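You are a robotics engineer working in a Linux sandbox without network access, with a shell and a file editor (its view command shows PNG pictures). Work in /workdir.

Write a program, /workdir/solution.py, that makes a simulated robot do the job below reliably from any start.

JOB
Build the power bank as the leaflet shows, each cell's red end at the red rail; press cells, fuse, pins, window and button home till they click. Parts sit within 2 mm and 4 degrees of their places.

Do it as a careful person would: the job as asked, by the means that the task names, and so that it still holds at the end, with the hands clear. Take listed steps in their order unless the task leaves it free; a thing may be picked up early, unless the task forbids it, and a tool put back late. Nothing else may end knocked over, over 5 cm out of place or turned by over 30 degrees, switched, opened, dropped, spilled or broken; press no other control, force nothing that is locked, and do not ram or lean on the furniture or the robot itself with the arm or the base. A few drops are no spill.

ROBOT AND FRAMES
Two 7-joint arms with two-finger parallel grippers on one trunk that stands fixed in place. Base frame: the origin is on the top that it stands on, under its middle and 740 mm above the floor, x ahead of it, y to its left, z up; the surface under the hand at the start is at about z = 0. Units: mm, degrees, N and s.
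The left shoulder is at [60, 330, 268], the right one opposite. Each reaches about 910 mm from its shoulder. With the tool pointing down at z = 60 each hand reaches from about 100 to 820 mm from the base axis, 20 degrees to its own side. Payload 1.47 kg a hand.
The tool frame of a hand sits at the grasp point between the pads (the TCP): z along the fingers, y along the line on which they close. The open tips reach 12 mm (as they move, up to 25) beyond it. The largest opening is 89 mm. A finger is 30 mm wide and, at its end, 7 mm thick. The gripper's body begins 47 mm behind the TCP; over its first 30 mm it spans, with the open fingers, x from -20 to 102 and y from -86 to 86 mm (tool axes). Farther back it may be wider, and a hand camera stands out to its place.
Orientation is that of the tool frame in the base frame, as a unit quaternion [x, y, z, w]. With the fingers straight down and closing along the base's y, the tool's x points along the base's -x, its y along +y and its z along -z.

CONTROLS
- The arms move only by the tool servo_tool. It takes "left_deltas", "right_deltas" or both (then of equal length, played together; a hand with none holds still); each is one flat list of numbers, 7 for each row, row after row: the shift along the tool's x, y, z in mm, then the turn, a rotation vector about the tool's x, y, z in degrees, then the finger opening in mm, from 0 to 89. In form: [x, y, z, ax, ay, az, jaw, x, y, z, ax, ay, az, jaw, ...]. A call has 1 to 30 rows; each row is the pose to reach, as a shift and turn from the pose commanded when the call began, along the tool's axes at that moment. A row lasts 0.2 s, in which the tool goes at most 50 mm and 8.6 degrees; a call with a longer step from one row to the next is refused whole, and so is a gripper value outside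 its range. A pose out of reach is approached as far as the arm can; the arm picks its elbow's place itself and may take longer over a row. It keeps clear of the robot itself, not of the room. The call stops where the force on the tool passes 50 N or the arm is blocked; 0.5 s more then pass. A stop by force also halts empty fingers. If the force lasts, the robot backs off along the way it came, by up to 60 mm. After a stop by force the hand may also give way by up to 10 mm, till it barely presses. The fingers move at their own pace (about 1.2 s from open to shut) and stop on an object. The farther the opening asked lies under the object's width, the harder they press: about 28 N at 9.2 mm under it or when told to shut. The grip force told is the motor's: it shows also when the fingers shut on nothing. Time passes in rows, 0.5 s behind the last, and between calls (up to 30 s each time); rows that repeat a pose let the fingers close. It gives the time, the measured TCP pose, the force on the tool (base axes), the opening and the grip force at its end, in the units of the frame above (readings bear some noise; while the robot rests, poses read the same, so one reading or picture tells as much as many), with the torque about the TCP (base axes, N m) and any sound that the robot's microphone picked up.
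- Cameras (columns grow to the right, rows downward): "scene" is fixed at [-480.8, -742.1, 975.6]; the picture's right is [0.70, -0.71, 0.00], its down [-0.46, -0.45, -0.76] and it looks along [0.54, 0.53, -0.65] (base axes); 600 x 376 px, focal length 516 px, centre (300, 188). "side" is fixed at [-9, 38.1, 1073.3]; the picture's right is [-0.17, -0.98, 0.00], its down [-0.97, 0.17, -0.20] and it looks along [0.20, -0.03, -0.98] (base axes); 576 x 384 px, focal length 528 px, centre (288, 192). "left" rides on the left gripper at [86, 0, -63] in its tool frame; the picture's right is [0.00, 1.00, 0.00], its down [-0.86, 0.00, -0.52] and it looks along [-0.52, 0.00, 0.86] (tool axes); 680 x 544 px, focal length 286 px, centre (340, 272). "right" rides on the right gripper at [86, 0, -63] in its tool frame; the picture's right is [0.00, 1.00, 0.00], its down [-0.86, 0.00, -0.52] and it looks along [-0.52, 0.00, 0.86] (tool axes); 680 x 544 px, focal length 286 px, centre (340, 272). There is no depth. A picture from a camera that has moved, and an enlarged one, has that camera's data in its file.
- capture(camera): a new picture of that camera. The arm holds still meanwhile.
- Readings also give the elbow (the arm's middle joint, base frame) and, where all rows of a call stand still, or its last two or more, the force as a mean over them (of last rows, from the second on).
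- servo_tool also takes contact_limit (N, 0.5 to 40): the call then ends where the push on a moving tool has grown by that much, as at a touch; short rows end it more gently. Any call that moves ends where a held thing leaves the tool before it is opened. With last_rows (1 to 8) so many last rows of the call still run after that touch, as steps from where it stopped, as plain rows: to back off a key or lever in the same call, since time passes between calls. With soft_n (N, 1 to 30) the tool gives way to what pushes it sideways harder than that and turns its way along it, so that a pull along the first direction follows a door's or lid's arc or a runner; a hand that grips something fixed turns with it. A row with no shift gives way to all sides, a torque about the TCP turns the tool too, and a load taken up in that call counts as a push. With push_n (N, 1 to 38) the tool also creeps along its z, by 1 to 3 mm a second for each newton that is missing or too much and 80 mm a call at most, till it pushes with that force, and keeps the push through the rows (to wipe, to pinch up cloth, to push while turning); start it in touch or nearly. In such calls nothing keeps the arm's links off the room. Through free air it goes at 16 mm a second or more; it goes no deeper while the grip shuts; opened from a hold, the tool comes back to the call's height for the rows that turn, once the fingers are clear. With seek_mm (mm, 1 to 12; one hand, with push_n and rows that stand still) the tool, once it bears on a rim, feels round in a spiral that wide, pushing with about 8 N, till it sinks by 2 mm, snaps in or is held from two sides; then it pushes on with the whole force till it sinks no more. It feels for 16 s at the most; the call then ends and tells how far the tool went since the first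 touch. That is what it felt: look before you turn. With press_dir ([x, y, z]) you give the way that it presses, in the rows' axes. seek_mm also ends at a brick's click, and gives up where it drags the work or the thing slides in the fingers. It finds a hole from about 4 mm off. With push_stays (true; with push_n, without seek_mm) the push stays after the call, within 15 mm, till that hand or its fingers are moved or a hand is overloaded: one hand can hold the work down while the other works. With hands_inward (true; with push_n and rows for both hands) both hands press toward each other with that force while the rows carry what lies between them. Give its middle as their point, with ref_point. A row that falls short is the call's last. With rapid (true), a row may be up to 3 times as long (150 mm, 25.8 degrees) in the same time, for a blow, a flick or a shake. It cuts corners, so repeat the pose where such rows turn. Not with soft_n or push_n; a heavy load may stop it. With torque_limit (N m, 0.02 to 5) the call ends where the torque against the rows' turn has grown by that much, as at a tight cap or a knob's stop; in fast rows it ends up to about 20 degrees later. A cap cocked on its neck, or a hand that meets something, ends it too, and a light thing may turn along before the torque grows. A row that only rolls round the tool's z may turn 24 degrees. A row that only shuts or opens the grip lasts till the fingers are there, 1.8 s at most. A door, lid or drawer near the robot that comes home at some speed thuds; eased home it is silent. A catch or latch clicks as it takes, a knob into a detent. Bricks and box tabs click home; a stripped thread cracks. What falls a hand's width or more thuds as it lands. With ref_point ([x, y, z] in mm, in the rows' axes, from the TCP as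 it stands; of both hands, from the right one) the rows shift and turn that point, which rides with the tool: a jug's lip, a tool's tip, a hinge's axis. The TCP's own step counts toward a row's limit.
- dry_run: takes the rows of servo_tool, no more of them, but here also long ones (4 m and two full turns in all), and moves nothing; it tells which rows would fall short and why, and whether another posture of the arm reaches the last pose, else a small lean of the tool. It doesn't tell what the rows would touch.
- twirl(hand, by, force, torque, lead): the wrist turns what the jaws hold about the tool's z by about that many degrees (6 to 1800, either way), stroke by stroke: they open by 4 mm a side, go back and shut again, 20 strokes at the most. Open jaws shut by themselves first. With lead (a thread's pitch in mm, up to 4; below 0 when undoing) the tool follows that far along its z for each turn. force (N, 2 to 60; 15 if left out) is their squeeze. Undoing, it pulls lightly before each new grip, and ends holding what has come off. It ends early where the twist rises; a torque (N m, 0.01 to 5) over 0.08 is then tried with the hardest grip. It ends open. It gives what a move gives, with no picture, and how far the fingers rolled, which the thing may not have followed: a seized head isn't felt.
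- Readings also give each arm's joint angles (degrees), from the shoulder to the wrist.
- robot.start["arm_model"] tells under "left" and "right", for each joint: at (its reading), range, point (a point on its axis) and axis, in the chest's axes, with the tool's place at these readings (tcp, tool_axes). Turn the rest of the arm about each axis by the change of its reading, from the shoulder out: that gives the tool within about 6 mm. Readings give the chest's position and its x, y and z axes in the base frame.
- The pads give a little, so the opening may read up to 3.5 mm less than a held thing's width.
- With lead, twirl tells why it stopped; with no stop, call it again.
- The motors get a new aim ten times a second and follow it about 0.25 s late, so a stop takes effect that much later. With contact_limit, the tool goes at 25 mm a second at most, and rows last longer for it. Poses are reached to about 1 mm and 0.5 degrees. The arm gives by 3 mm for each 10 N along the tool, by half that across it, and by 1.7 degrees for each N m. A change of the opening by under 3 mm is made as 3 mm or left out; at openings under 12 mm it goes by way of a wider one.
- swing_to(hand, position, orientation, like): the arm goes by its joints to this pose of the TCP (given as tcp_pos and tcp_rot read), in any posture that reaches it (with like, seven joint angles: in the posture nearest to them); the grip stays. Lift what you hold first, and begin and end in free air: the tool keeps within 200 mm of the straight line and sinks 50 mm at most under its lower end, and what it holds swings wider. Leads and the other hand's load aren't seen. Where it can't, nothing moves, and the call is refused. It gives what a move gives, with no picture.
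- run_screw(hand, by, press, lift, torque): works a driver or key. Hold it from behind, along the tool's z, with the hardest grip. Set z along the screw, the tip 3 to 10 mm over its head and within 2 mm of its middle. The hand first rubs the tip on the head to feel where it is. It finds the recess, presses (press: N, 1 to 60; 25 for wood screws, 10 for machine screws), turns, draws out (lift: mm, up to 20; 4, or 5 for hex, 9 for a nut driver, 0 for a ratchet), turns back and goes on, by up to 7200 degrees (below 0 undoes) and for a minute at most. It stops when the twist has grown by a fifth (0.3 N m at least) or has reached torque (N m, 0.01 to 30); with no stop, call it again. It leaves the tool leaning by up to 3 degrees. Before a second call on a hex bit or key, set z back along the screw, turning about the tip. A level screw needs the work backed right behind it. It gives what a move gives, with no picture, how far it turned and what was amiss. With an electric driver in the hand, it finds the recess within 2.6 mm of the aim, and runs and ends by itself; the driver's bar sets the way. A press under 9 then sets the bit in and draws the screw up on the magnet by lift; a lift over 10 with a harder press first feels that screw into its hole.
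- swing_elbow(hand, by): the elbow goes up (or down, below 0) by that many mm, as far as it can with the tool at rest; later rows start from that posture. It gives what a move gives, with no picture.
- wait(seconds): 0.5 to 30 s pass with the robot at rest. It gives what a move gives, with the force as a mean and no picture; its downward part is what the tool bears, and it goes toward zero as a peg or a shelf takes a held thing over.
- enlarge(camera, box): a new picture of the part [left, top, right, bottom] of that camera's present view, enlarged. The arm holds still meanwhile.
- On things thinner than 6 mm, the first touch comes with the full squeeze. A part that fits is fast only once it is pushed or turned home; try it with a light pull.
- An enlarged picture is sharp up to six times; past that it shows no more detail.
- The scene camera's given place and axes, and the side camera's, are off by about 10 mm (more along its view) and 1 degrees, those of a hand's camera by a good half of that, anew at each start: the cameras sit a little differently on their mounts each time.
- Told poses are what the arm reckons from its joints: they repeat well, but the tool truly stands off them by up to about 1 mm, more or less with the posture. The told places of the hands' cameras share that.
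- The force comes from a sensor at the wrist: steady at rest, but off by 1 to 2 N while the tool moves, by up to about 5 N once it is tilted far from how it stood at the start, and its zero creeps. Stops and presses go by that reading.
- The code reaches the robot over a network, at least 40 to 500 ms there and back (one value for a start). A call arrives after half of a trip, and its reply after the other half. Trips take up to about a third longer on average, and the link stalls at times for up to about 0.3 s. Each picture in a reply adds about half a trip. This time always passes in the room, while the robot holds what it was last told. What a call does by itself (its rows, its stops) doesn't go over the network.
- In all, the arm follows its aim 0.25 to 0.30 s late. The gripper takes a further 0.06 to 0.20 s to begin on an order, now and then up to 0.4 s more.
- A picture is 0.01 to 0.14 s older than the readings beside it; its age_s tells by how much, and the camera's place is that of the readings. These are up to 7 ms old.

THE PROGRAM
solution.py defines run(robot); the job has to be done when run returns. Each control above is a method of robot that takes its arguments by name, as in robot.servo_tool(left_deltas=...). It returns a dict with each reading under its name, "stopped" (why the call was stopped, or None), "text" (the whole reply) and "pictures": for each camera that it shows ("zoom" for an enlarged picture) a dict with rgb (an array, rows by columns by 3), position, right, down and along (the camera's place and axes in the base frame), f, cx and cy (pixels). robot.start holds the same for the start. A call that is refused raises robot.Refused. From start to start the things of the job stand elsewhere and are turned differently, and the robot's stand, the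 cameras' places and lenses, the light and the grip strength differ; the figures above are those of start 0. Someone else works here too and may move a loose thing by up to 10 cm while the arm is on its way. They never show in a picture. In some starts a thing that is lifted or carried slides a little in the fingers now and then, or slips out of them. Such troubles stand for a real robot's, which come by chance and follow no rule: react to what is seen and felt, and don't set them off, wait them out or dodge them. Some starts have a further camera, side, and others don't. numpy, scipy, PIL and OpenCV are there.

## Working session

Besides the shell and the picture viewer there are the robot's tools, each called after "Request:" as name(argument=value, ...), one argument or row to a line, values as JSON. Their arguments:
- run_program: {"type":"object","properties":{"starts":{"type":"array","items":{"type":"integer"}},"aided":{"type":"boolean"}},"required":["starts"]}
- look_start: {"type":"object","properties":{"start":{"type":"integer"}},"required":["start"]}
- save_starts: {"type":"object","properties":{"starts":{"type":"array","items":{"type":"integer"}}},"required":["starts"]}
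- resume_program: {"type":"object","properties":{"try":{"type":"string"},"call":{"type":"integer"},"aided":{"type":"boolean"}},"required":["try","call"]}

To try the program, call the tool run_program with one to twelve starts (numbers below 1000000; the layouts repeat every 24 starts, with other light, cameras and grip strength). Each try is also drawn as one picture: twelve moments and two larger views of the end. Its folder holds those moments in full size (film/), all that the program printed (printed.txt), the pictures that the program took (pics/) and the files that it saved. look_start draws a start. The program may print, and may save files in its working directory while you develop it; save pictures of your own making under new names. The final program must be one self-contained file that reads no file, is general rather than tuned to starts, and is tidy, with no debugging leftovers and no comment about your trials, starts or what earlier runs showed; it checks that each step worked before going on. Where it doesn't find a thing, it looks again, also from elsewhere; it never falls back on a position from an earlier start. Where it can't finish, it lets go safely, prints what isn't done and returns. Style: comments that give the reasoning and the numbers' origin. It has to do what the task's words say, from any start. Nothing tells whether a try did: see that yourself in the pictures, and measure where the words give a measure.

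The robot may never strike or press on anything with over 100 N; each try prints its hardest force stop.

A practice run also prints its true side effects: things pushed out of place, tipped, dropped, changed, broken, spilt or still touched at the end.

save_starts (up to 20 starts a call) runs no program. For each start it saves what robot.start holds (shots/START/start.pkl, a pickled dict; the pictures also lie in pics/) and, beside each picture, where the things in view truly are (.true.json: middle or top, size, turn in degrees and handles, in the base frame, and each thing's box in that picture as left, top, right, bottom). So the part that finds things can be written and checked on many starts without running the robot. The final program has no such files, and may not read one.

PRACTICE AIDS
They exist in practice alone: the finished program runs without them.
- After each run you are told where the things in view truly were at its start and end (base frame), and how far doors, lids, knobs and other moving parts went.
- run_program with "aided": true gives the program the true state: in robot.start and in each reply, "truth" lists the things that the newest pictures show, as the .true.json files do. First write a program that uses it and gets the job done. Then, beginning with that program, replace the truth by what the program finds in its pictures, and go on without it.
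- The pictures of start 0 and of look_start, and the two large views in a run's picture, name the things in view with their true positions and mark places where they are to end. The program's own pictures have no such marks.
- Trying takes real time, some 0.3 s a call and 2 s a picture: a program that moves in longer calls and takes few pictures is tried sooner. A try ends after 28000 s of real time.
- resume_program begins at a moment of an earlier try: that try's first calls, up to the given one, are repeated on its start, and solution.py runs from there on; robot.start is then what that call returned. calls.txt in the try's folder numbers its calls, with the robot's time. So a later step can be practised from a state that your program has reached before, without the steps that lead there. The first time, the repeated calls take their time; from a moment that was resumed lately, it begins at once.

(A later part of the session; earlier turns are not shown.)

```bash
cd /workdir; cat dev/job.py | tail -n +331
```

```text
        """Lay a held part down so that it can be taken anew by a better grasp."""
        hand, things, walls = part.hand, self.obstacles(part), self.walls(part)
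        TAG[0] = 'put_' + part.name  #DEV
        held, ways = Grasps(self.width, part.local[None], np.zeros(1)), []
        for spot in self.clearings(part):
            for up, yaw in [(up, yaw) for up in (*RESTS.get(part.name, [UP]), self.lay) for yaw in range(0, 360, 30)]:
                T = pose(turn(EZ, yaw) @ resting(up)) @ shift(*-part.middle)
                T = shift(*spot - EZ * apply(T, part.points)[:, 2].min()) @ T
                room = gaps(apply(T, part.skin)[None] + EZ, walls, 10).min()
                if room > 2 and (found := settings(held, np.eye(4), T, 12, things, 55)):
                    ways.append(found._replace(costs=found.costs + 10 - room + angle_between(T, part.levelled(T, 0)) / 3))
        options = []
        for found in sorted(self.in_reach(hand, ways), key=lambda w: w.costs[0] + self.random.uniform(0, 6))[:30]:
            if len(options) < 8 or min(options)[0] > found.costs[0] + PUT_DOWN:
                rest = part.levelled(found.home, apply(found.home, part.points)[:, 2].min())
                options.append((found.costs[0] + self.outlook(part, rest), len(options), shift(z=found.drops[0] - 0.5) @ found.tools[0]))
        tools = [tool for *_, tool in sorted(options)[:4]]
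        print('put down', part.name, len(ways), [(round(float(c)), t[:3, 3].round().tolist()) for c, _, t in sorted(options)[:3]])  #DEV
        hand.other.park()
        tool = tools[hand.travel_any([[self.above(hand, tool), tool] for tool in tools])]
        self.check_hold(part, hand.picture(around(apply(part.T, part.points), 12)))
        self.approach(hand, tool)
        self.put_downs += 1
        self.let_go(part)

    # ---- into the case

    def above(self, hand, tool):
        """The pose straight over this one in which the hand and its load clear everything on the table."""
        return shift(z=CLUTTER_TOP + 12 - hand.lowest(tool)) @ tool

    def move_case(self):
        """Slide the case the least way to where a hand can come straight down on all its homes."""
        case, things = self.case, self.obstacles(self.case)
        self.inspect(case)
        rim = np.vstack([np.linspace(*ends, 50) for ends in box((-104, 104), (-41, 41), (3, 9)).ends])
        goals = [shift(*step) @ case.T @ spin(EZ, angle) for step in lattice(100, 10) for angle in (0, -12, 12, -24, 24)]
        costs = [max(cramped(T) + 20, 0) + 0.1 * distance(T, case.T) + 0.3 * angle_between(T, case.T) for T in goals]
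        options = []
        for k in np.argsort(costs)[:250]:
            room = gaps(np.array([apply(between(case.T, goals[k], share), rim) for share in np.linspace(0, 1, 7)]), things, 20).min(axis=0)
            if room.min() > min(room[0], 2) - 0.5 and cramped(goals[k]) < cramped(case.T) - 5:
                options.append((costs[k] + 20 - room[-1], k))
        picks = pickings(case, all_grasps(case), things)
        for _, k in sorted(options)[:6]:
            plans = []
            for hand in self.rig.arms:
                for pick in self.in_reach(hand, picks):
                    ends = goals[k] @ np.linalg.inv(pick.grasps.local)
                    sums = pick.costs + crowding(ends, pick.grasps.width, things)
                    i = sums.argmin()
                    cost = sums[i] + self.efforts(hand, [[pick.tools[i], ends[i]]], jaw=89)[0]
                    plans += [Plan(cost, hand, pick.grasps.width, pick.grasps.local[i], pick.tools[i], ends[i])] * bool(np.isfinite(cost))
            if plans:
                print('move case', round(cramped(case.T)), round(cramped(goals[k])), (goals[k] - case.T)[:3, 3], round(angle_between(goals[k], case.T)))  #DEV
                self.take(case, sorted(plans, key=lambda plan: plan.cost))
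                hand, end = case.hand, goals[k] @ inv(case.local)
                try:
                    hand.servo([shift(z=1.5) @ T for T in hand.steps(hand.aim, end, 5)], contact_limit=15)
                    self.approach(hand, shift(z=-1.5) @ hand.aim)
                finally:
                    self.let_go(case)
                return self.inspect(case)

    def sight_case(self, pic, near=False):
        """Set the case's pose right by this picture. It is light, and every push shifts it by some mm. A near picture
        shows too little of it to tell more than a fine shift."""
        case, known = self.case, self.known(self.case)
        if near:
            merit, T = case.judge(case.T, [pic], stiffness((0.6, 0.6, 0.3), 0.05), known)
        else:
            poses = [case.T @ spin(EZ, a) for a in (0, -2, 2)]
            starts = case.T, match(case.solids, poses, [pic], lattice(9, 1.5), 1.5, known)[0][1]
            merit, T = max((case.judge(T, [pic], stiffness((3, 3, 0.8), (0.15, 0.15, 2)), known) for T in starts), key=lambda f: f[0])
        print('case', 'near' * near, round(merit, 2), (offset_of(T, case.T) * (1, 1, 1, 57, 57, 57))[[0, 1, 2, 5]], pic.name[:4])  #DEV
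        if merit < (0.3 if near else SURE):
            raise Failed('the case is not where it was')
        case.put(T)

    def bear_down(self, hand, goal, force):
        """Lower the hand to the goal, or till a part clicks or pushes back with that force, and ease off there.
        The arm gives sideways under a load, so each step takes back how far it has slid and yields to the drag."""
        clicks, idle = self.rig.clicks, hand.read('force')
        self.approach(hand, goal, step=2.5)
        for _ in range(24 if force else 0):
            push, missing = hand.read('force') - idle, (goal - hand.T)[:3, 3]
            print('   push', -missing, push)  #DEV
            if self.rig.clicks > clicks or push[2] > force or missing[2] > -0.7:
                break
            dx, dy, _ = 0.7 * missing + 0.1 * push
            hand.servo([shift(dx, dy, -1.5) @ hand.aim], bearing=True)
        deepest = hand.T
        for _ in range(5):
            push = hand.read('force') - idle
            if push[2] < 3:
                break
            hand.servo([shift(*push * (0.15, 0.15, 0.4)) @ hand.aim], bearing=True)        # the arm's own give
            print('   ease', (hand.T - deepest)[:3, 3], (hand.aim - hand.T)[:3, 3], hand.read('force') - idle)  #DEV
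        hand.aim = hand.T
        return deepest

    def install(self, part, seat, drop):
        """Carry the part over its home, look at both in one picture, and set it in."""
        hand, fitting = part.hand, FITTINGS[part.name]
        TAG[0] = 'set_' + part.name  #DEV

        def tool(height):
            return self.case.T @ shift(z=height) @ seat @ inv(part.local)

        hand.other.park()
        high = self.above(hand, tool(0))
        aside = self.case.T[:3, 1] * 95 * np.sign(self.case.T[:3, 1] @ (1, hand.chain.side, 0)) * (part.name == 'lid')    # it would hide the case
        hand.travel_any([[shift(*side * aside) @ high, high, tool(drop)] for side in ((1, -1, 0.5, -0.5) if aside.any() else (0,))])
        pic = hand.picture(around(np.vstack([apply(t.T, t.points) for t in (self.case, part)]), 8))
        self.check_hold(part, pic)
        self.sight_case(pic)
        hand.line(self.above(hand, tool(0)))
        clicks = self.rig.clicks
        for nudge in NUDGES:
            if not self.approach(hand, tool(fitting.entry + 6)):
                raise Failed(f'the {part.name} met something over the case')
            pic = hand.picture(around(apply(part.T, part.points), 22))
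            self.check_hold(part, pic)
            if part.name != 'lid':
                self.sight_case(pic, near=True)
            aside = shift(*self.case.T[:3, :2] @ nudge)
            hand.line(aside @ tool(fitting.entry + 2.5))
            deepest = self.bear_down(hand, aside @ tool(drop if drop else -1), fitting.force)
            over = (inv(self.case.T) @ deepest @ part.local - seat)[:3, 3]
            print('set', part.name, 'nudge', nudge, 'drop', round(drop, 1), 'over', over)  #DEV
            if self.rig.clicks > clicks or over[2] < max(drop + 1.2, fitting.sunk):
                break
            hand.line(shift(z=fitting.entry + 5 - over[2]) @ hand.aim)
        else:
            raise Failed(f'the {part.name} does not go in')
        self.let_go(part)
        self.finish(part, seat, hand, self.rig.clicks > clicks)

    def press(self, part, seat, hand):
        """Press the part with the shut finger tips, which stand side by side along the case. Returns the hand that did."""
        x, y, z = seat[:3, 3]
        outward = 2 * np.sign(x) * (part.name == 'pin')             # the lid's side is higher than the pin
        top = (x + outward, y, z + FITTINGS[part.name].top + tip_reach(0))
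        runs = [run_to(self.case.T @ pose(down(yaw), top)) for yaw in (90, -90)]
        efforts = np.array([self.efforts(h, runs, jaw=0) for h in (hand, hand.other)]) + [[0], [20]]
        hand, (high, tool) = (hand, hand.other)[efforts.argmin() // 2], runs[efforts.argmin() % 2]
        hand.other.park()
        hand.set_jaw(0)
        hand.travel([high, tool])
        hand.line(shift(z=FITTINGS[part.name].entry + 5) @ tool)
        self.bear_down(hand, shift(z=-2.5) @ tool, 32)
        hand.line(shift(z=8) @ hand.aim, step=8)
        hand.rise()
        return hand

    def at_home(self, part, seat, pics, height=0.0):
        """How well the pictures show the part at its seat, or up to that high over it."""
        known = self.known(part)
        starts = [self.case.T @ shift(z=z) @ seat for z in np.arange(0, height + 1, 2)]
        merit, T = max((part.judge(T, pics, stiffness(0.5, 1.5), known, (1.5, 1, 0.6, 0.5)) for T in starts), key=lambda f: f[0])
        print('home', part.name, round(merit, 2), offset_of(inv(self.case.T) @ T, seat) * (1, 1, 1, 57, 57, 57), pics[-1].name[:4])  #DEV
        return merit

    def review(self, part, seat, hand, height=0.0):
        """Look whether a part that was let go is at its seat: from where the hand is and, if in doubt, from two sides."""
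        TAG[0] = 'ver_' + part.name  #DEV
        part.put(self.case.T @ seat)
        hand.open_wide()
        pic = hand.picture(around(apply(self.case.T, self.case.points), 8))
        if part.name != 'lid':                                      # it hides the case
            self.sight_case(pic)
        if self.at_home(part, seat, [pic], height) < GOOD and self.at_home(part, seat, self.close_ups(part.place, part.radius + 20), height) < GOOD - 0.1:
            raise Failed(f'the {part.name} is not at its place')

    def finish(self, part, seat, hand, clicked):
        """See that the part sits right, and press it till it clicks if it is of that kind."""
        fitting = FITTINGS[part.name]
        for _ in range(3):
            if clicked or not fitting.top:
                break
            self.review(part, seat, hand, fitting.sunk)
            clicks = self.rig.clicks
            hand = self.press(part, seat, hand)
            clicked = self.rig.clicks > clicks
        if fitting.top and not clicked:
            raise Failed(f'the {part.name} does not click')
        self.review(part, seat, hand)
        self.seat(part, seat)

    def seat(self, part, seat):
        """Count the part as a piece of the case or, with no seat, as a loose thing again."""
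        if seat is None:
            part.put(self.case.T @ self.seats.pop(part))
            self.things.append(part)
        else:
            self.seats[part] = seat
            self.things.remove(part)
        self.case.solids = CASE + [s.placed(T, 1.0 if p.name == 'lid' else 0.3) for p, T in self.seats.items() for s in p.solids]

    def audit(self):
        """Before the lid hides them: see that the parts that only lie in the case are still at their places."""
        TAG[0] = 'audit'  #DEV
        pics = self.close_ups(self.case.place, 90)
        self.sight_case(pics[-1])
        for part, seat in list(self.seats.items()):
            if not FITTINGS[part.name].top:
                self.seat(part, None)
                if self.at_home(part, seat, pics) < GOOD and self.at_home(part, seat, self.close_ups(part.place, part.radius + 20)) < GOOD - 0.1:
                    raise Failed(f'the {part.name} has left its place')
                self.seat(part, seat)

    # ---- the whole job

    def proceed(self, part):
        """With the part in a hand: set it in, or else hand it over, or else put it down to take it anew."""
        hand, held = part.hand, Grasps(self.width, part.local[None], np.zeros(1))
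        ends = sorted(self.endings(part, [held], [hand])[hand], key=lambda end: end.costs[0])[:3]
        takings = sorted(self.takings(part, hand, held), key=lambda taking: taking[1].min())[:2]
        options = [(end.costs[0], self.install, (end.home, end.drops[0])) for end in ends]
        options += [(costs.min(), self.hand_over, (grasps.width, grasps.local[costs.argmin()])) for grasps, costs in takings]
        options.append((PUT_DOWN * (1 + self.put_downs), self.put_down, ()))
        if self.put_downs > 4: raise RuntimeError('put downs')  #DEV
        for cost, step, arguments in sorted(options, key=lambda option: option[0]):
            if np.isfinite(cost) and part.hand is hand:
                print('proceed', step.__name__, round(cost, 1))  #DEV
                with contextlib.suppress(NoWay):
                    return step(part, *arguments)
        raise Failed(f'there is no way on with the {part.name}')

    def missing(self):
        """The names of the parts that aren't in yet, in their order."""
        names = list(ORDER)
        for part in self.seats:
            names.remove(part.name)
        return names

    def advance(self):
        """Do the next thing that brings a part nearer to its home."""
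        part = next((thing for thing in self.things if thing.hand), None)
        if self.case.local is None:
            raise Failed('the case is not to be seen')
        if part is None:
            name = self.missing()[0]
            if cramped(self.case.T) > 0 and distance(self.case.T, self.tried_case) > 20:
                self.tried_case = self.case.T
                self.move_case()
            if name == 'lid':
                self.audit()
            seen = [thing for thing in self.things if thing.name == name and thing.local is not None]
            if not seen:
                raise Failed(f'no {name} is to be seen')
            part = min(seen, key=lambda thing: thing.tries)
            part.tries += 1
            self.inspect(part)
            self.homeward = self.endings(part, all_grasps(part), self.rig.arms)
            if not any(self.homeward.values()):
                raise Failed(f'no hand gets to the home of the {part.name}')
            plans = self.plans(part, PUT_DOWN * (1 + self.put_downs))
            if not plans or part.tries in (3, 6):                    # grasps that have failed twice won't do better now
                self.drag(part)
                part.tries -= not plans
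                return
            self.pick(part, plans)
            part.tries = -1                                         # once it is in the open, it keeps its turn
        self.proceed(part)

    def recover(self, failures):
        """Lift the hands clear and find out anew where everything is."""
        for thing in self.things:
            if thing.hand and not holds(thing.hand, self.width):
                thing.hand.load = []
                thing.put(None)
        for hand in self.rig.arms:
            hand.rise()
        self.survey(min(20 * failures, 50))

    def fit_next(self):
        """Bring one more part to its home, whatever it takes."""
        self.put_downs, failures, count = 0, 0, len(self.seats)
        for _ in range(30):
            try:
                self.advance()
            except Slid as failure:
                print('SLID', failure)  #DEV
            except Failed as failure:
                print('FAILED', failure)  #DEV
                failures += 1
                if failures > 6:
                    raise
                self.recover(failures - 1)
            if len(self.seats) > count:
                return
        raise Failed('no headway')

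    def build(self):
        self.calibrate()
        self.survey()
        while self.missing():
            self.fit_next()


def run(robot):
    job = Job(robot)
    job.build()
```

```bash
cd /workdir; cat dev/grip.py dev/eye.py
```

```text
#IMPORTS
from find import *
#END

# A grip is the box between the two pads in the part's frame, the axis along which they close, and a cost.
Grip = namedtuple('Grip', 'x y z axis cost')
# homes: where the part goes in the case. The heights count from there: at entry it first meets the case, under sunk it
# is surely on its way in, and from drop it may be let go. force: how hard it is pushed while it is held.
# top: the height of the face on which it is pressed till it clicks; None if it is only laid in.
Fitting = namedtuple('Fitting', 'grips homes entry sunk drop force top')
FITTINGS = {
    'case': Fitting([Grip((-20, 20), (-41, 41), (0, 12), 1, 0)], [], 0, 0, 0, 0, None),
    'board': Fitting([Grip((-12, 12), (-16, 16), (3, 14.5), 1, 0), Grip((-13, 13), (-15, 15), (0, 8.5), 0, 0)],
                     [shift(67.9, -16.85, 3)], 11, 5.2, 3.5, 3, None),
    'torch': Fitting([Grip((-9, 9), (-8, 8), (2, 14.5), 1, 0), Grip((-13, 13), (-7, 6), (0.5, 14.5), 0, 2)],
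                     [shift(67.9, 24.9, 3)], 11, 5.2, 3.5, 3, None),
    'fuse': Fitting([Grip((-9, 9), (-2.6, 2.6), (0, 12.1), 1, 0), Grip((-9.4, 9.4), (-2.6, 2.6), (0, 12.1), 0, 0)],
                    [shift(68, 8, 11)], 6.5, 4.5, 3, 15, 12.15),
    'cell': Fitting([Grip((-8.5, 8.5), (-4, 4), (-32.5, 32.5), 2, 0), Grip((0, 0), (-9, 9), (-14, 14), 1, 0)],
                    [frame(EX, EY, (x, 0, 12)) for x in BAYS], 15, 11, 13, 0, 9),
    'pad': Fitting([Grip((-14, 14), (-6, 6), (0, 5), 1, 0)], [shift(-16.55, 20 * a, 21) for a in SIDES], 4, 2.5, 1.5, 0, None),
    'lid': Fitting([Grip((-30, 7), (-6.5, 6.5), (18, 27), 1, 0)], [shift(0, 0, 12)], 13, 1.5, 0, 4, None),
    'pin': Fitting([Grip((0, 0), (-6.8, 6.8), (0, 12.5), 1, 0), Grip((0, 0), (-2.5, 2.5), (-11.5, 0), 1, 2),
                    Grip((-2, 2), (-1, 1), (-12, 13.05), 2, 8)], [shift(x, y, 15.5) for x, y in CORNERS], 12, 7, 4, 11, 13.05),
    'window': Fitting([Grip((-11, 11), (-11.9, 11.9), (0, 6), 1, 0), Grip((-11.9, 11.9), (-11, 11), (0, 6), 0, 0)],
                      [shift(68, -17.8, 30)], 3, 2, 0, 19, 6.3),
    'button': Fitting([Grip((0, 0), (-7.4, 7.4), (0, 7.5), 1, 0), Grip((0, 0), (-2.95, 2.95), (-5, 0), 1, 2),
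                       Grip((-2, 2), (-1, 1), (-5, 7.9), 2, 8)], [shift(67.9, 18.05, 30)], 5, 3.3, 1, 11, 7.9)}
ASIDE = [0] + [a * x for x in (3, 6, 7.5, 9, 10.5, 12, 13.2, 14.3, 15.5, 17, 20) for a in SIDES]     # from the pads' middle
ARM_FEET = [([rod(66, (0, 14)), rod(52, (0, 90))], shift(60, 330 * a)) for a in SIDES] + [([rod(60, (0, 90))], np.eye(4))]

# Grasps that differ only by a shift of the part between the pads: its poses in the tool frame, and their costs.
Grasps = namedtuple('Grasps', 'width local costs')
# Those grasps with the part at one pose: the tool's poses, their costs, and for a home the heights of letting go.
Way = namedtuple('Way', 'grasps tools costs drops home', defaults=(None, None))


def opening(width):
    """How wide the fingers stand round a part: 3 mm clear on each side, and not under the 12 mm that they reach directly."""
    return max(width + 6.0, 12.5)


@functools.lru_cache(None)
def hand_points(width):
    """Points on the outside of the room that the hand takes up as it closes on that width. They are 4 mm apart, so
    that nothing slips between them."""
    def rim(half, corner, end, back):
        points = [(half - corner + corner * np.cos(a), end - corner + corner * np.sin(a)) for a in (0, np.pi / 4, np.pi / 2)]
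        points += [(half, z) for z in np.arange(end - corner - 4, end - back, -4)] + [(x, end) for x in np.arange(1.7, half - corner - 1, 3.5)]
        return [(a * x, z) for x, z in points for a in SIDES]

    tip, shut, wide = tip_reach(width), width / 2, opening(width) / 2
    layers = [(rim(14.7, 2.9, tip - 1.2, 12), [shut + 0.3]), (rim(16, 3.8, tip, 36), np.linspace(shut + 2, wide + 7, 3)),
              (rim(7.8, 5.5, tip - 7.9, 24), [wide + 10.5, wide + 14]), (rim(19, 2, tip - 37, 4), [wide + 12, wide + 24]),
              ([(x, -47) for x in range(-20, 103, 15)], [0, 25]), ([(x, -47) for x in (-20, 0, 20)], [wide + 30, wide + 42]),
              ([(-42, -80), (-59, -100), (-45, -130), (110, -65)], [0, 15])]
    return np.array([(x, a * y, z) for outline, ys in layers for x, z in outline for y in ys for a in SIDES])


def tightness(gap):
    """The cost of passing something by this gap. Places are known to half a mm, so 3 mm are plenty."""
    return np.where(gap > 0.45, 2 * np.maximum(3 - gap, 0) ** 2, np.inf)


def crowding(tools, width, things):
    """What speaks against the hand closing at each of these poses, among these things on the table."""
    points = hand_points(width) @ tools[:, :3, :3].transpose(0, 2, 1) + tools[:, None, :3, 3]
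    cost = tightness(points[..., 2].min(axis=1))
    ok = np.isfinite(cost)
    if ok.any():
        cost[ok] += tightness(gaps(points[ok], things, 3)).sum(axis=0)
    return cost


@functools.lru_cache(None)
def all_grasps(part):
    """The grasps that a part offers: for each grip the approaches all round, 15 degrees apart, the camera on either side."""
    found = []
    for grip in FITTINGS[part.name].grips:
        bounds, across = np.array(grip[:3], float), np.eye(3)[grip.axis]
        width, middle = np.ptp(bounds[grip.axis]), bounds.mean(axis=1)
        bounds[grip.axis] = middle[grip.axis]
        face = np.unique(np.stack(np.meshgrid(*[np.linspace(a, b, 9) for a, b in bounds]), axis=-1).reshape(-1, 3), axis=0)
        wider = [([s], np.eye(4)) for s in part.solids if np.abs((s.points - middle) @ across).max() > width / 2 + 1]
        tip = tip_reach(width)
        rolls = range(0, 360, 15) if part.period else [0] if grip.axis == 2 else range(0, 181, 15)
        for roll, side in [(roll, side) for roll in rolls for side in SIDES]:
            z = turn(across, roll) @ (EX if grip.axis == 2 else -EZ)
            R = np.array([np.cross(side * across, z), side * across, z]).round(6)
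            first = ((face - middle) @ z).min()
            local = np.array([pose(R, (x, 0, tip - 1.2 - bite - first) - R @ middle)
                              for x in ASIDE for bite in (2.3, 3.1, 4, 5, 6.5, 8, 10, 12)])
            x, _, z = np.moveaxis(face @ R.T + local[:, None, :3, 3], 2, 0)
            inside = np.minimum.reduce([14.7 - np.abs(x), tip - 1.2 - z, (11.8 + tip - np.abs(x) - z) / np.sqrt(2)])     # the pad's outline
            bite, covered = inside.max(axis=1), inside > 0
            centre = (x * covered).sum(axis=1) / np.maximum(covered.sum(axis=1), 1)
            lever = np.abs(centre - (R @ part.middle)[0] - local[:, 0, 3])
            costs = grip.cost + np.where(bite > 1.6, 2 * np.maximum(5 - bite, 0) ** 2, np.inf) + 0.15 * np.abs(centre) + 0.2 * lever + 4 * (1 - covered.mean(axis=1))
            costs += 0.3 * tightness(gaps((hand_points(width) - local[:, None, :3, 3]) @ R, wider, 3)).sum(axis=0)
            ok = np.isfinite(costs)
            if ok.any():
                found.append(Grasps(width, local[ok], costs[ok]))
    return found


def way(grasps, T, things, steepest=50):
    """The grasps on a part at pose T; None if the hand has no room or leans by more than steepest degrees."""
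    R = T[:3, :3] @ grasps.local[0, :3, :3].T
    lean, roll = np.degrees(np.arccos(np.clip(-R[2, 2], -1, 1))), np.degrees(np.arcsin(min(abs(R[2, 1]), 1)))
    if lean > steepest or roll > 35:
        return None
    tools = T @ np.linalg.inv(grasps.local)
    costs = grasps.costs + (lean / 15) ** 2 + (roll / 8) ** 2 + crowding(tools, grasps.width, things)
    return Way(grasps, tools, costs) if np.isfinite(costs).any() else None


def pickings(part, choice, things):
    """The ways to take up a part where it lies, by these grasps. A round part is the same at any turn about its axis."""
    poses = [part.T]
    if not part.period:
        level = frame(EZ if abs(part.T[2, 2]) < 0.95 else EX, part.T[:3, 2], part.T[:3, 3])
        poses = [level @ spin(EZ, a) for a in range(0, 360, 15)]
    return [w for grasps in choice for T in poses if (w := way(grasps, T, things))]


def settings(grasps, base, seat, drop, things, steepest):
    """The way to set a part down at base @ seat by these grasps, each let go as low as the fingers allow, or None."""
    drops, costs = np.linspace(drop, 0, int(np.ceil(drop / 2)) + 1), []
    for height in drops:
        found = way(grasps._replace(costs=0 * grasps.costs), base @ shift(z=height) @ seat, things, steepest)
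        if found is None:
            break
        costs.append(found.costs + 1.5 * height)
    if costs:
        return Way(grasps, base @ seat @ np.linalg.inv(grasps.local), np.min(costs, axis=0), drops[np.argmin(costs, axis=0)], seat)
    return None


def placings(part, choice, case, homes, things):
    """The ways to set a part into these homes of the case by these grasps."""
    return [w for grasps in choice for home in homes for angle in range(0, 360, part.period or 30)
            if (w := settings(grasps, case, home @ spin(EZ, angle), FITTINGS[part.name].drop, things, 47))]


def heights(grasps):
    """How low and how high the finger plates reach along the part's z axis, for each grasp."""
    tip = tip_reach(grasps.width)
    z = (np.array([(x, 0, h) for x in (-16, 16) for h in (tip, tip - 40)]) - grasps.local[:, None, :3, 3]) @ grasps.local[0, :3, 2]
    return z.min(axis=1), z.max(axis=1)


def upright(grasps):
    """Whether these grasps come straight down the part's z axis."""
    return grasps.local[0, 2, 2] < -0.999


def gives(part, grasps):
    """Whether a hand with these grasps leaves the top of a small part to the other: it comes from below, or from the
    side with its camera below."""
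    x, _, z = grasps.local[0, :3, 2]
    return part.radius < 25 and (x < -0.985 or z > 0.985)


def sharing(giving, taking):
    """What speaks against each pair of two hands' grasps on one part; the second hand takes it from above."""
    return tightness(heights(taking)[0] - heights(giving)[1][:, None] - 0.2)


def run_to(tool, height=CLUTTER_TOP + 12):
    """The tool's poses for coming down along its axis, from above everything on the table."""
    back = max((height + 8 - apply(tool, (0, 0, 25))[2]) / -tool[2, 2], 20)
    return [tool @ shift(z=-back), tool]


def touching(point):
    """Tool poses, leaning by up to 45 degrees, in which the lowest spot of the shut fingers is at this point."""
    tips, tools = np.vstack([s.points for s in fingers(0.0)]), []
    for yaw in range(0, 360, 30):
        for tilt, roll in ((0, 0), (20, 0), (-20, 0), (45, 0), (-45, 0), (15, 25), (15, -25), (-15, 25), (-15, -25)):
            R = down(yaw, tilt) @ turn(EX, roll)
            spots = tips @ R.T
            tools.append(pose(R, point - spots[spots[:, 2] < spots[:, 2].min() + 0.05].mean(axis=0)))
    return np.array(tools)


def spheres_round(part):
    """Spheres that cover a held part, in the tool frame."""
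    low, high = part.points.min(axis=0), part.points.max(axis=0)
    counts = np.ceil((high - low) / 42).astype(int)
    size = (high - low) / counts
    return [(apply(part.local, low + size * np.add(k, 0.5)), np.linalg.norm(size) / 2) for k in np.ndindex(*counts)]
#IMPORTS
from shapes import *
#END

BEFORE_WALL = {'left': (459, 369, 272), 'right': (305, -572, 329)}
ON_TABLE = stiffness((10, 10, 0.3), (0.02, 0.02, 10))


def told_camera(shot):
    axes = np.array([shot['right'], shot['down'], shot['along']]).T
    return pose(Rotation.from_matrix(axes).as_matrix(), shot['position'])


class Hand(Arm):
    """An arm with its camera."""

    def __init__(self, rig, name):
        super().__init__(rig, name)
        self.lens = rig.robot.start['pictures'][name]
        self.told_mount = self.mount = inv(self.T) @ told_camera(self.lens)
        self.finger_pictures = []

    def develop(self, shot):
        # the camera's axes are told with more digits than the tool's quaternion
        tool = pose((told_camera(shot) @ inv(self.told_mount))[:3, :3], self.T[:3, 3])
        screens = [(fingers(round(hand.gap, 1)), T) for hand, T in ((self, tool), (self.other, self.other.T))]
        pic = Picture(shot, tool @ self.mount, screens)
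        pic.tool = tool
        keep(self, shot, pic)  #DEV
        return pic

    def enlarged(self, box):
        return self.rig.call('enlarge', camera=self.name, box=[int(round(v)) for v in box])['pictures']['zoom']

    def picture(self, points=None):
        """A picture of the whole view, or enlarged (up to six times) to just hold these points."""
        if points is None:
            return self.develop(self.rig.call('capture', camera=self.name)['pictures'][self.name])
        size = np.array(self.lens['rgb'].shape[1::-1])
        c = apply(inv(self.T @ self.mount), points)
        pixels = np.clip((self.lens['cx'], self.lens['cy']) + self.lens['f'] * c[:, :2] / np.maximum(c[:, 2:], 1), 0, size)
        low, high = pixels.min(axis=0), pixels.max(axis=0)
        half = size / 2 * np.clip(((high - low) / size).max(), 1 / 6, 1)
        middle = np.clip((low + high) / 2, half, size - half)
        return self.develop(self.enlarged([*(middle - half), *(middle + half)]))

    def panorama(self):
        """The whole view at twice the detail, from four enlarged quarters."""
        h, w = self.lens['rgb'].shape[:2]
        tiles = [[self.enlarged([u, v, u + w / 2, v + h / 2]) for u in (0, w / 2)] for v in (0, h / 2)]
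        return self.develop({**tiles[0][0], 'rgb': np.vstack([np.hstack([tile['rgb'] for tile in row]) for row in tiles])})

    def facing(self, point, far, yaw, tilt, above=0.2):
        """The tool pose from which the camera sees the point from that far, above the fingers in its picture."""
        axes = down(yaw, tilt)
        return pose(axes, np.asarray(point, float) - axes @ apply(self.mount, far * unit((0, -above, 1))))

    def go_to_any(self, poses):
        """Go to the one of these poses that is easiest to reach."""
        self.other.park()
        if not self.load:
            self.rise()
            self.open_wide()
        _, run, _ = self.postures([[T] for T in poses], tries=8, floor=CLUTTER_TOP)
        self.travel_any([[poses[k]] for k in dict.fromkeys(run)][:3])

    def find_fingers(self):
        """Place the camera by the two finger tips, seen against the bare wall ahead."""
        self.other.park()
        self.travel([pose(down(0, -38), BEFORE_WALL[self.name])])
        for jaw in (89, 20):
            self.set_jaw(jaw)
            solids = fingers(round(self.gap, 1))
            if jaw == 89:
                pic = self.picture()
                pic.screens = []
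                cube = np.array([(x, y, z) for x, y, _ in lattice(14, 2) for z in range(-14, 15, 2)]) @ pic.tool[:3, :3].T
                T = match(solids, [pic.tool], [pic], cube, blur=1.5)[0][1]
                self.mount = inv(T) @ pic.T
            tips = [s.points for s in solids[1::4]]
            for points in tips if jaw == 89 else [np.vstack(tips)]:
                pic = self.picture(apply(self.T, np.vstack([points + d for d in (-6, 6)])))
                pic.screens, pic.solids = [], solids
                self.finger_pictures.append(pic)
        self.calibrate()

    def calibrate(self, case=None, pics=()):
        """Fit the camera's place on the hand to the finger pictures and, with the case's pose, to pictures of the case."""
        case = first = np.eye(4) if case is None else case
        prior = np.zeros((12, 12))
        prior[:6, :6], prior[6:, 6:] = stiffness(8, 0.7), ON_TABLE                # the cameras sit off by about that much
        views = self.finger_pictures + list(pics)
        slack = np.zeros((len(views), 6))
        for reach in (3, 2, 1.5, 1, 0.7, 0.7):
            terms = []
            for pic, own in zip(views, slack):
                pic.T = pic.tool @ self.mount
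                on_case = pic in pics
                T = moved(case, own) if on_case else pic.tool
                A, offset, weight, _ = edge_terms(pic, CASE if on_case else pic.solids, T, reach)
                R = pic.T[:3, :3]
                by_mount = -A @ np.block([[R, np.cross(R.T, T[:3, 3] - pic.eye).T], [np.zeros((3, 3)), R]])
                terms.append((np.hstack([by_mount, A * on_case]), A * on_case, offset, weight))
            drift = np.r_[offset_of(inv(self.told_mount) @ self.mount, np.eye(4)), offset_of(case, first)]
            step, own = solve_edges(terms, prior, drift, slack, reach / 2)
            self.mount, case, slack = self.mount @ moved(np.eye(4), step[:6]), moved(case, step[6:]), slack + own
        for pic in views:
            pic.T = pic.tool @ self.mount
        print(self.name, 'mount', (self.mount - self.told_mount)[:3, 3], np.degrees(drift[3:6]), 'slack', slack[:, :3].std(0))  #DEV
        return case
```

```bash
cd /workdir; cat dev/find.py; cat dev/util.py dev/drive.py dev/mk.py dev/sm.py
```

```text
#IMPORTS
from eye import *
#END

UP, DOWN = (0, 0, 1), (0, 0, -1)
FLANKS = [(1, 0, 0), (-1, 0, 0), (0, 1, 0), (0, -1, 0)]


def resting(up):
    """The orientation of a thing that turns this side of it up."""
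    return frame(EX if abs(unit(up)[0]) < 0.9 else EY, up)[:3, :3].T


class Thing:
    """A thing on the table or in a hand. It is found by cues: a colour, the least and most length and the least
    width of its patch, and that patch's middle on the thing. ups: the sides that it may turn up. period: the turn about
    its z axis after which it looks the same; 0 if it is round. levels: how high its lowest point may lie."""

    def __init__(self, name, solids, cues, ups=(UP,), period=360, levels=(0, 4)):
        self.name, self.solids, self.cues, self.ups, self.period, self.levels = name, solids, cues, ups, period, levels
        self.points = np.vstack([s.points for s in solids])
        self.middle = (self.points.min(axis=0) + self.points.max(axis=0)) / 2
        self.radius = np.linalg.norm(self.points - self.middle, axis=1).max()
        self.skin = np.vstack([np.linspace(*ends, int(np.linalg.norm(ends[1] - ends[0]) / 3) + 2) for s in solids for ends in s.ends])
        self.big = self.radius > 100
        self.hand = self.local = None
        self.tries = 0                                              # how often a hand has set out for it

    @property
    def T(self):
        return self.local if self.hand is None else self.hand.T @ self.local

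    @property
    def place(self):
        return apply(self.T, self.middle)

    def put(self, T, hand=None):
        """Note its pose (None if it is lost), and the hand that holds it."""
        self.hand, self.local = hand, T if hand is None else inv(hand.T) @ T

    def leeway(self, height=0.7):
        return stiffness((10, 10, height), (0.1, 0.1, 10) if self.big else (4, 4, 10) if self.radius > 25 else 12)

    def levelled(self, T, level):
        """The pose nearest to T in which it rests squarely on a level face at that height."""
        up, k = T[2, :3], np.abs(T[2, :3]).argmax()
        side = np.eye(3)[k] * np.sign(up[k]) if self.period or k == 2 else unit(up * (1, 1, 0))
        flat = pose(T[:3, :3] @ Rotation.align_vectors([up], [side])[0].as_matrix(), apply(T, self.middle)) @ shift(*-self.middle)
        return shift(z=level - apply(flat, self.points)[:, 2].min()) @ flat

    def judge(self, T, pics, prior, known, reaches=(3, 2, 1.2, 0.8, 0.5)):
        """The pose near T that close pictures show, as (merit, pose). The merit counts sharp edges and right colours alike."""
        T, share = fit(self.solids, T, pics, prior, reaches, known)
        return (share + agreement(pics, self.solids, T, blur=0.6, screens=known)[0]) / 2, T

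    def locate(self, pics, spot, point, known, radius, angle=None):
        """Its best pose with that spot of it within radius of the point, as (agreement, pose). angle: that of its sides."""
        found = []
        for up in self.ups:
            period = (self.period or 1) if up in (UP, DOWN) else 360
            yaws = np.arange(0, period, min(20, 280 / self.radius))
            if angle is not None:
                yaws = [angle + a + d for a in range(0, period, 90) for d in (-2, 0, 2)]
            poses = [pose(turn(EZ, yaw) @ resting(up), point) @ shift(*-np.asarray(spot, float)) for yaw in yaws]
            poses = [shift(z=-apply(T, self.points)[:, 2].min()) @ T for T in poses]
            found += match(self.solids, poses, pics, lattice(radius, max(1.5, radius / 6), self.levels), max(1.6, radius / 8))[:1]
        best = max(score for score, _ in found)
        poses = [fit(self.solids, T, pics, self.leeway(), screens=known)[0] for score, T in found if score > max(0.15, 0.7 * best)]
        return max([(agreement(pics, self.solids, T, blur=0.6, screens=known)[0], T) for T in poses] or [(0, None)], key=lambda f: f[0])

    def candidates(self, pics, known):
        """Poses at which the pictures may show this thing, as (agreement, pose), the best first."""
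        found = []
        for colour, shortest, longest, thin, spot in self.cues:
            alike = [(solids, T) for solids, T in known if solids not in (LID_TRAY, PARTS_TRAY) and any(s.colour == colour for s in solids)]
            height, tried = np.mean(self.levels) + (spot[2] if self.big else 7), []
            for middle, length, angle in patches(pics, colour, height, alike, thin):
                if shortest < length < longest and all(np.linalg.norm(middle - p) > 6 for p in tried):
                    tried.append(middle)
                    long = self.radius > 50
                    found.append(self.locate(best_views(pics, middle), spot, middle, known, 15 if long else 7.5, angle if long else None))
        return sorted(found, key=lambda f: -f[0])


def best_views(pics, point, n=3):
    """The pictures that show this point, the steepest first."""
    showing = [pic for pic in pics if pic.inside(pic.project(point)) and np.isinf(depth_to(pic.screens, pic.eye, np.array([point - pic.eye]))[0])]
    return sorted(showing or pics, key=lambda pic: -unit(pic.eye - point)[2])[:n]


def all_things():
    """The things, in the order in which they are looked for: what is found explains its patches away."""
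    rolling = [UP, (0, 1, 0.35), (0, 1, 0), (0, 1, -0.35), DOWN]
    return ([Thing('case', CASE, [('red', 70, 160, 1, (-16.5, 35.4, 18)), ('grey', 170, 250, 21, (0, 0, 12))], levels=(0,)),
             Thing('parts tray', PARTS_TRAY, [('blue', 200, 300, 3, (0, 0, 4))], levels=(0,)),
             Thing('lid tray', LID_TRAY, [('blue', 200, 300, 3, (0, 0, 4))], levels=(0,)),
             Thing('lid', LID, [('grey', 150, 240, 21, (0, 0, 18))])]
            + [Thing('pad', PAD, [('white', 100, 160, 7, (0, 0, 5))], period=180, levels=(0, 4, 11)) for _ in range(2)]
            + [Thing('cell', CELL, [('red', 10, 45, 3, (0, 0, 27))], [(0, 1, -0.17), (0, 1, 0), (0, 1, 0.17)], 0, (0, 5)) for _ in range(6)]
            + [Thing('pin', PIN, [('orange', 8, 45, 5, (0, 0, 6))], rolling, 0) for _ in range(4)]
            + [Thing('button', BUTTON, [('red', 8, 30, 5, (0, 0, 4))], rolling, 0),
               Thing('torch', TORCH, [('yellow', 8, 30, 1, (0, 6.5, 14))]),
               Thing('fuse', FUSE, [('yellow', 8, 35, 3, (0, 0, 6))], [UP, (0, 1, 0), DOWN, (1, 0, 0)], 180, (0, 4, 5.6)),
               Thing('board', BOARD, [('black', 8, 50, 5, (0, 0, 13)), ('pcb', 15, 50, 1, (0, 3, 8))]),
               Thing('window', WINDOW, [('black', 10, 35, 7, (0, 0, 6))], period=90, levels=(0, 4, 6))])


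SURE = 0.4                                                          # things agree by 0.5 to 0.9, look-alikes by less
SPOTS = (('right', (260, -300)), ('left', (240, -20)), ('left', (260, 170)), ('left', (250, 340)))     # these cover the table


class Bench:
    """The robot, and what it knows of the things on the table."""

    def __init__(self, robot):
        self.rig = Rig(robot, Hand)
        self.things = all_things()
        self.case, *self.trays = self.things[:3]
        self.random = np.random.default_rng(2)

    def known(self, *but):
        return [(thing.solids, thing.T) for thing in self.things if thing.local is not None and thing not in but]

    def level_at(self, point):
        """The height of the table or the tray's floor under this point."""
        floors = [(tray.solids[0], apply(inv(tray.T), point)) for tray in self.trays if tray.local is not None]
        return max([floor.high[2] for floor, at in floors if (np.abs(at[:2]) < floor.high[:2]).all()], default=0)

    def overlook(self, hand, spot, stray=0.0):
        """A panorama of the table round this spot, from a viewpoint that strays by about so many mm."""
        point = np.array([*(spot + self.random.normal(0, stray, 2)), 0])
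        yaws = self.random.permutation(12)[:4 if stray else 12] * 30
        hand.go_to_any([hand.facing(point, 270, yaw, tilt, 0.1) for yaw in yaws for tilt in (15, 25)])
        pic = hand.panorama()
        pic.screens += [(thing.solids, thing.T) for thing in self.things if thing.hand]
        return pic

    def calibrate(self):
        """Find each camera's place on its hand, by its own fingers and by the case seen from all round."""
        hands = self.rig.right, self.rig.left
        for hand in hands:
            hand.find_fingers()
        for stray in (0, 30, 60, 60):
            self.search([self.overlook(hands[0], (220, -80), stray)], [self.case])
            if self.case.T is not None:
                break
        else:
            raise Failed('the case is nowhere to be seen')
        for hand in hands:
            pics = []
            for yaw in range(0, 360, 90):
                with contextlib.suppress(NoWay):
                    hand.go_to_any([hand.facing(self.case.T[:3, 3], 190, yaw + d, tilt) for d in (-30, 0, 30) for tilt in (-10, 0, 10)])
                    pics.append(hand.picture(apply(self.case.T, self.case.points * 1.1)))
            self.case.put(hand.calibrate(self.case.T, pics))

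    def possible(self, thing, T):
        """Whether a thing can be there: not inside another, and not in the leaflet, which shows pictures of them all."""
        x, y, _ = place = apply(T, thing.middle)
        if x > LEAFLET_FOOT_X + 12 and LEAFLET_Y[0] < y < LEAFLET_Y[1]:
            return False
        if thing.big:
            return thing not in self.trays or all(t.local is None or np.linalg.norm(place - t.place) > 60 for t in self.trays)
        return gaps(apply(T, [[thing.solids[0].middle]]), self.known(thing, *self.trays), 5).min() > 0.8

    def search(self, pics, things):
        """Look in the pictures for those of these things that are lost."""
        for name in dict.fromkeys(thing.name for thing in things if thing.local is None):
            lost = [thing for thing in things if thing.name == name and thing.local is None]
            for score, T in lost[0].candidates(pics, self.known()):
                if lost and score > SURE * (0.7 if lost[0] in self.trays else 1) and self.possible(lost[0], T):
                    print('found', name, round(score, 2), apply(T, lost[0].middle))  #DEV
                    lost.pop().put(T)
                    continue
                print('  not', name, round(score, 2), T is not None and T[:3, 3]) if score > 0.3 else 0  #DEV

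    def survey(self, stray=0.0):
        """Look over the whole table: forget what is no longer at its place, and find what is lost."""
        TAG[0] = 'sur'  #DEV
        pics = []
        for name, spot in SPOTS:
            for hand in sorted(self.rig.arms, key=lambda hand: (bool(hand.load), hand.name != name)):
                with contextlib.suppress(NoWay):
                    pics.append(self.overlook(hand, spot, stray))
                    break
        for thing in self.things:
            if thing.local is not None and thing.hand is None:
                views = best_views(pics, thing.place)
                T = fit(thing.solids, thing.T, views, thing.leeway(), screens=self.known(thing))[0]
                if agreement(views, thing.solids, T, blur=0.6, screens=self.known(thing))[0] < 0.75 * SURE:
                    print('gone', thing.name, thing.place)  #DEV
                    thing.put(None)
        self.search(pics, self.things)

    def close_ups(self, place, reach):
        """Two close pictures of what lies within reach of this place, from sides at least 30 degrees apart."""
        hands, pics = sorted(self.rig.arms, key=lambda hand: hand.chain.side * (-170 - place[1])), []
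        for hand, ranges in [(hand, ranges) for hand in hands for ranges in ((130, 160), (200, 250))]:
            views = [hand.facing(place, far + reach, yaw, tilt, 0.1) for yaw in range(0, 360, 30)
                     for far, tilt in ((ranges[0], 0), (ranges[0], 25), (ranges[1], 45), (ranges[1], -15))]
            with contextlib.suppress(NoWay):
                while len(pics) < 2:
                    hand.go_to_any([T for T in views if all(unit((T @ hand.mount)[:3, 3] - place) @ unit(pic.eye - place) < 0.86 for pic in pics)])
                    pics.append(hand.picture(around(place[None], reach)))
        if not pics:
            raise NoWay('no camera gets there')
        return pics

    def settle(self, part, starts, pics):
        """The part's best pose in these close pictures, from these rough ones, as (merit, pose). Pictures tell the height
        and the tilt far less well than the rest, so a pose in which it rests flat on a known level has a head start."""
        known, found = self.known(part), []
        for T in starts:
            merit, free = part.judge(T, pics, part.leeway(2), known)
            sunk = -min(apply(free, part.points)[:, 2].min(), gaps(apply(free, part.points)[None], known, 3).min())
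            found.append((merit - 0.1 * (len(pics) < 2) - 0.04 * max(sunk - 1, 0), free))
        free = max(found, key=lambda f: f[0])[1]
        on_tray = self.level_at(apply(free, part.middle)) > 0
        for level in [level for level in part.levels if (level > 0) == on_tray]:
            poses = [part.levelled(T, level) for T in (free, starts[0])]
            for T in (*poses, match(part.solids, poses, pics, lattice(5, 1), 1.2, known)[0][1]):
                merit, T = part.judge(T, pics, stiffness((5, 5, 0.15), (0.05, 0.05, 5)), known)
                found.append((merit + 0.05, T))
        print('settle', part.name, len(pics), [round(f[0], 2) for f in found])  #DEV
        return max(found, key=lambda f: f[0])

    def inspect(self, part):
        """Look at a part closely, and set it and its neighbours right."""
        TAG[0] = 'look_' + part.name  #DEV
        place, reach = part.place, max(part.radius + 10, 42)
        pics = self.close_ups(place, reach)
        anew = None if part.radius > 50 else part.locate(pics, part.middle, place, self.known(part), 9)[1]
        merit, T = self.settle(part, [T for T in (part.T, anew) if T is not None], pics)
        print('inspect', part.name, round(merit, 2), place, apply(T, part.middle), 'tilt', np.degrees(np.arccos(T[2, 2])).round())  #DEV
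        if merit < SURE:
            part.put(None)
            raise Failed(f'the {part.name} is not where it was')
        part.put(T)
        for thing in self.things:
            if thing is not part and thing.local is not None and thing.hand is None and np.linalg.norm(thing.place - place) < reach + thing.radius:
                T, share = fit(thing.solids, thing.T, pics, stiffness((2, 2, 0.5), (0.05, 0.05, 0.5) if thing.big else 5), screens=self.known(thing))
                if share > 0.3:
                    thing.put(T)
        return pics
import pickle,time,builtins,os
np.set_printoptions(precision=2,suppress=True,linewidth=200)
_log=open('log.txt','w')
def print(*a,**k): builtins.print(*a,**k,file=_log,flush=True)
KNOWN=('clock','left_','right_','chest','left joints','right joints')
def brief(r,h,tag=''):
    t=[l for l in r['text'].split('\n') if not l.startswith(KNOWN)]
    print(tag,round(r['clock'],1),h,r[h+'_tcp_pos'],'F',r[h+'_force'],'gap',r[h+'_finger_gap'],r[h+'_finger_force'],t or '')
_n=[0]; TAG=['']
def keep(hand,shot,pic):
    _n[0]+=1; name=f'p{_n[0]:03d}_{hand.name[0]}_{TAG[0]}'
    d={k:v for k,v in shot.items() if k!='rgb'}; d.update(tool=pic.tool,mount=hand.mount,told=hand.told_mount,gap=hand.gap,oT=hand.other.T,ogap=hand.other.gap,hand=hand.name)
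    pickle.dump(d,open(name+'.pkl','wb')); cv2.imwrite(name+'.png',shot['rgb'][...,::-1]); pic.name=name
    if resource.getrusage(0).ru_maxrss>480000: print('MEMORY',resource.getrusage(0).ru_maxrss); os._exit(3)
import resource,signal
signal.alarm(5000); cv2.setNumThreads(1)
SWINGS=[]
def told_truth(job,part,tag):
    tr=job.rig.truth
    if not tr: return
    want={'case':'power bank case','lid':'power bank lid','pad':'cell pad','cell':'round cell','pin':'corner pin','torch':'torch module','fuse':'flat fuse','board':'socket board'}.get(part.name)
    c=[t for t in tr if t['name']==want or want is None and part.name in t['name']]
    if not c: return print('truth',tag,part.name,'none',set(t['name'] for t in tr))
    t=min(c,key=lambda t:np.linalg.norm(part.place-t['centre'])); tool=part.hand.T
    print('truth',tag,part.name,'off',tool[:3,:3].T@(t['centre']-part.place),'tilt',t['tilt'],round(np.degrees(np.arccos(np.clip(part.T[2,2],-1,1)))),'yaw',t['yaw'],round(np.degrees(np.arctan2(part.T[1,0],part.T[0,0]))),'g',(-tool[2,:3]).round(1))
RESUME = None
STOP = 99
def checkpoint(job):
    k = len(job.seats)
    hands = {h.name: dict(mount=h.mount, told_mount=h.told_mount, jaw=h.jaw, aim=h.aim, parked=h.parked) for h in job.rig.arms}
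    start = {k: v for k, v in job.rig.first.items() if k != 'pictures'}
    start['pictures'] = {h: job.rig.first['pictures'][h] for h in hands}
    pickle.dump(dict(start=start, hands=hands, k=k, calls=job.rig.calls, seats=[(p.name, s) for p, s in job.seats.items()],
                     things=[(t.name, t.local) for t in job.things]), open(f'ck{k}.pkl', 'wb'))
    pickle.dump(SWINGS, open('swings.pkl', 'wb'))
    print(f'==== {k} {(job.missing() + ["end"])[0]} call {job.rig.calls} clock {job.rig.reply["clock"]:.0f} real {time.time() - T0:.0f} cpu {time.process_time():.0f} rss {resource.getrusage(0).ru_maxrss // 1000}')
T0 = time.time()
class Proxy:
    def __init__(s, robot, start): s._r, s.start = robot, start
    def __getattr__(s, k): return getattr(s._r, k)
def run(robot):
    import traceback
    try:
        if RESUME:
            ck = pickle.loads(RESUME)
            job = Job(Proxy(robot, ck['start']))
            job.rig.first, job.rig.reply, job.rig.calls = ck['start'], robot.start, ck['calls']
            for h in job.rig.arms: h.__dict__.update(ck['hands'][h.name])
            for name, s in ck['seats']: job.seat(next(t for t in job.things if t.name == name), s)
            rest = list(job.things)
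            for name, T in ck['things']: t = next(t for t in rest if t.name == name); rest.remove(t); t.put(T)
        else:
            job = Job(robot); job.rig.first = robot.start
            job.calibrate(); job.survey()
        while job.missing() and len(job.seats) < STOP:
            checkpoint(job)
            job.fit_next()
        checkpoint(job)
        for h in job.rig.arms: h.park()
    except Exception:
        print(traceback.format_exc()); builtins.print(traceback.format_exc()[-200:])
# mk.py [stop] [checkpoint file]
import sys,re,pickle
out=''
for f in 'kin vis arm shapes eye find grip job util drive'.split():
    out+=re.sub(r'#IMPORTS.*?#END\n','',open(f'/workdir/dev/{f}.py').read(),flags=re.S)+'\n\n'
if len(sys.argv)>1: out=out.replace('STOP = 99','STOP = '+sys.argv[1])
if len(sys.argv)>2:
    ck=pickle.load(open(sys.argv[2],'rb')); print('resume at call',ck['calls'],'step',ck['k'])
    import numpy as np
    for p in ck['start']['pictures'].values(): p['rgb']=np.zeros((544,680,0),np.uint8)
    out=out.replace('RESUME = None','RESUME = '+repr(pickle.dumps(ck)))
open('/workdir/solution.py','w').write(out)
# sm.py run... : one line a step
import sys,re,glob
for run in [d for a in sys.argv[1:] for d in sorted(glob.glob(f'/workdir/runs/{a}*'))]:
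    log=re.sub(r'np.float64\(([^)]*)\)',r'\1',open(run+'/log.txt').read()); print('#',run.split('/')[-1], re.findall(r'FAILED.*',log.split('==== ')[0]) or '')
    for b in log.split('==== ')[1:]:
        h=b.split(); o=f'{h[0]} {h[1][:3]} c{h[3]}:'; mx=0; n=0
        for l in b.splitlines()[1:]:
            w=l.split(); f=[float(x) for x in re.findall(r'-?\d+\.\d*',l)]
            if not w: continue
            if w[0]=='push': mx=max(mx,f[5]); n+=1; last=f; continue
            if n: o+=f' ({n}:{mx:.0f}N z{last[2]:.1f}'+(f' xy{max(abs(last[0]),abs(last[1])):.0f}' if max(abs(last[0]),abs(last[1]))>1.5 else '')+')'; n=mx=0
            if w[0]=='inspect': o+=f' i{f[0]*100:.0f}'
            elif w[0]=='plan': o+=' '+re.findall(r"'(.)",l)[0].upper()+f'{f[0]:.0f}'
            elif w[0]=='hover' and f[0]<.7: o+=f' hov{f[0]*100:.0f}'
            elif w[0]=='proceed' and w[1]!='install': o+=' '+w[1].upper()
            elif w[0]=='hold' and (f[0]<.55 or f[4]>f[0]+.06): o+=f' hold{f[0]*100:.0f}/{f[4]*100:.0f}[{f[5]:.0f},{f[6]:.0f},{f[7]:.0f}]{w[-1]}'
            elif w[0]=='case' and (f[0]<.55 or max(abs(f[1]),abs(f[2]))>2.5): o+=f' case{f[0]*100:.0f}[{f[1]:.0f},{f[2]:.0f}]'
            elif w[0]=='set': o+=f' o{f[-1]:.1f}'
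            elif w[0]=='home' and f[0]<.72: o+=f' home{f[0]*100:.0f}{w[-1]}'
            elif w[0]=='!!': o+=' *' if "['heard: snap'] None" in l else ' !!'+l[6:150]
            elif w[0] in('FAILED','SLID','gone','Traceback','SWING','MEMORY'): o+=' <'+l[:60].strip()+'>' if w[0]!='SWING' else ''
        print(o[:int(__import__('os').environ.get('W',420))])
```

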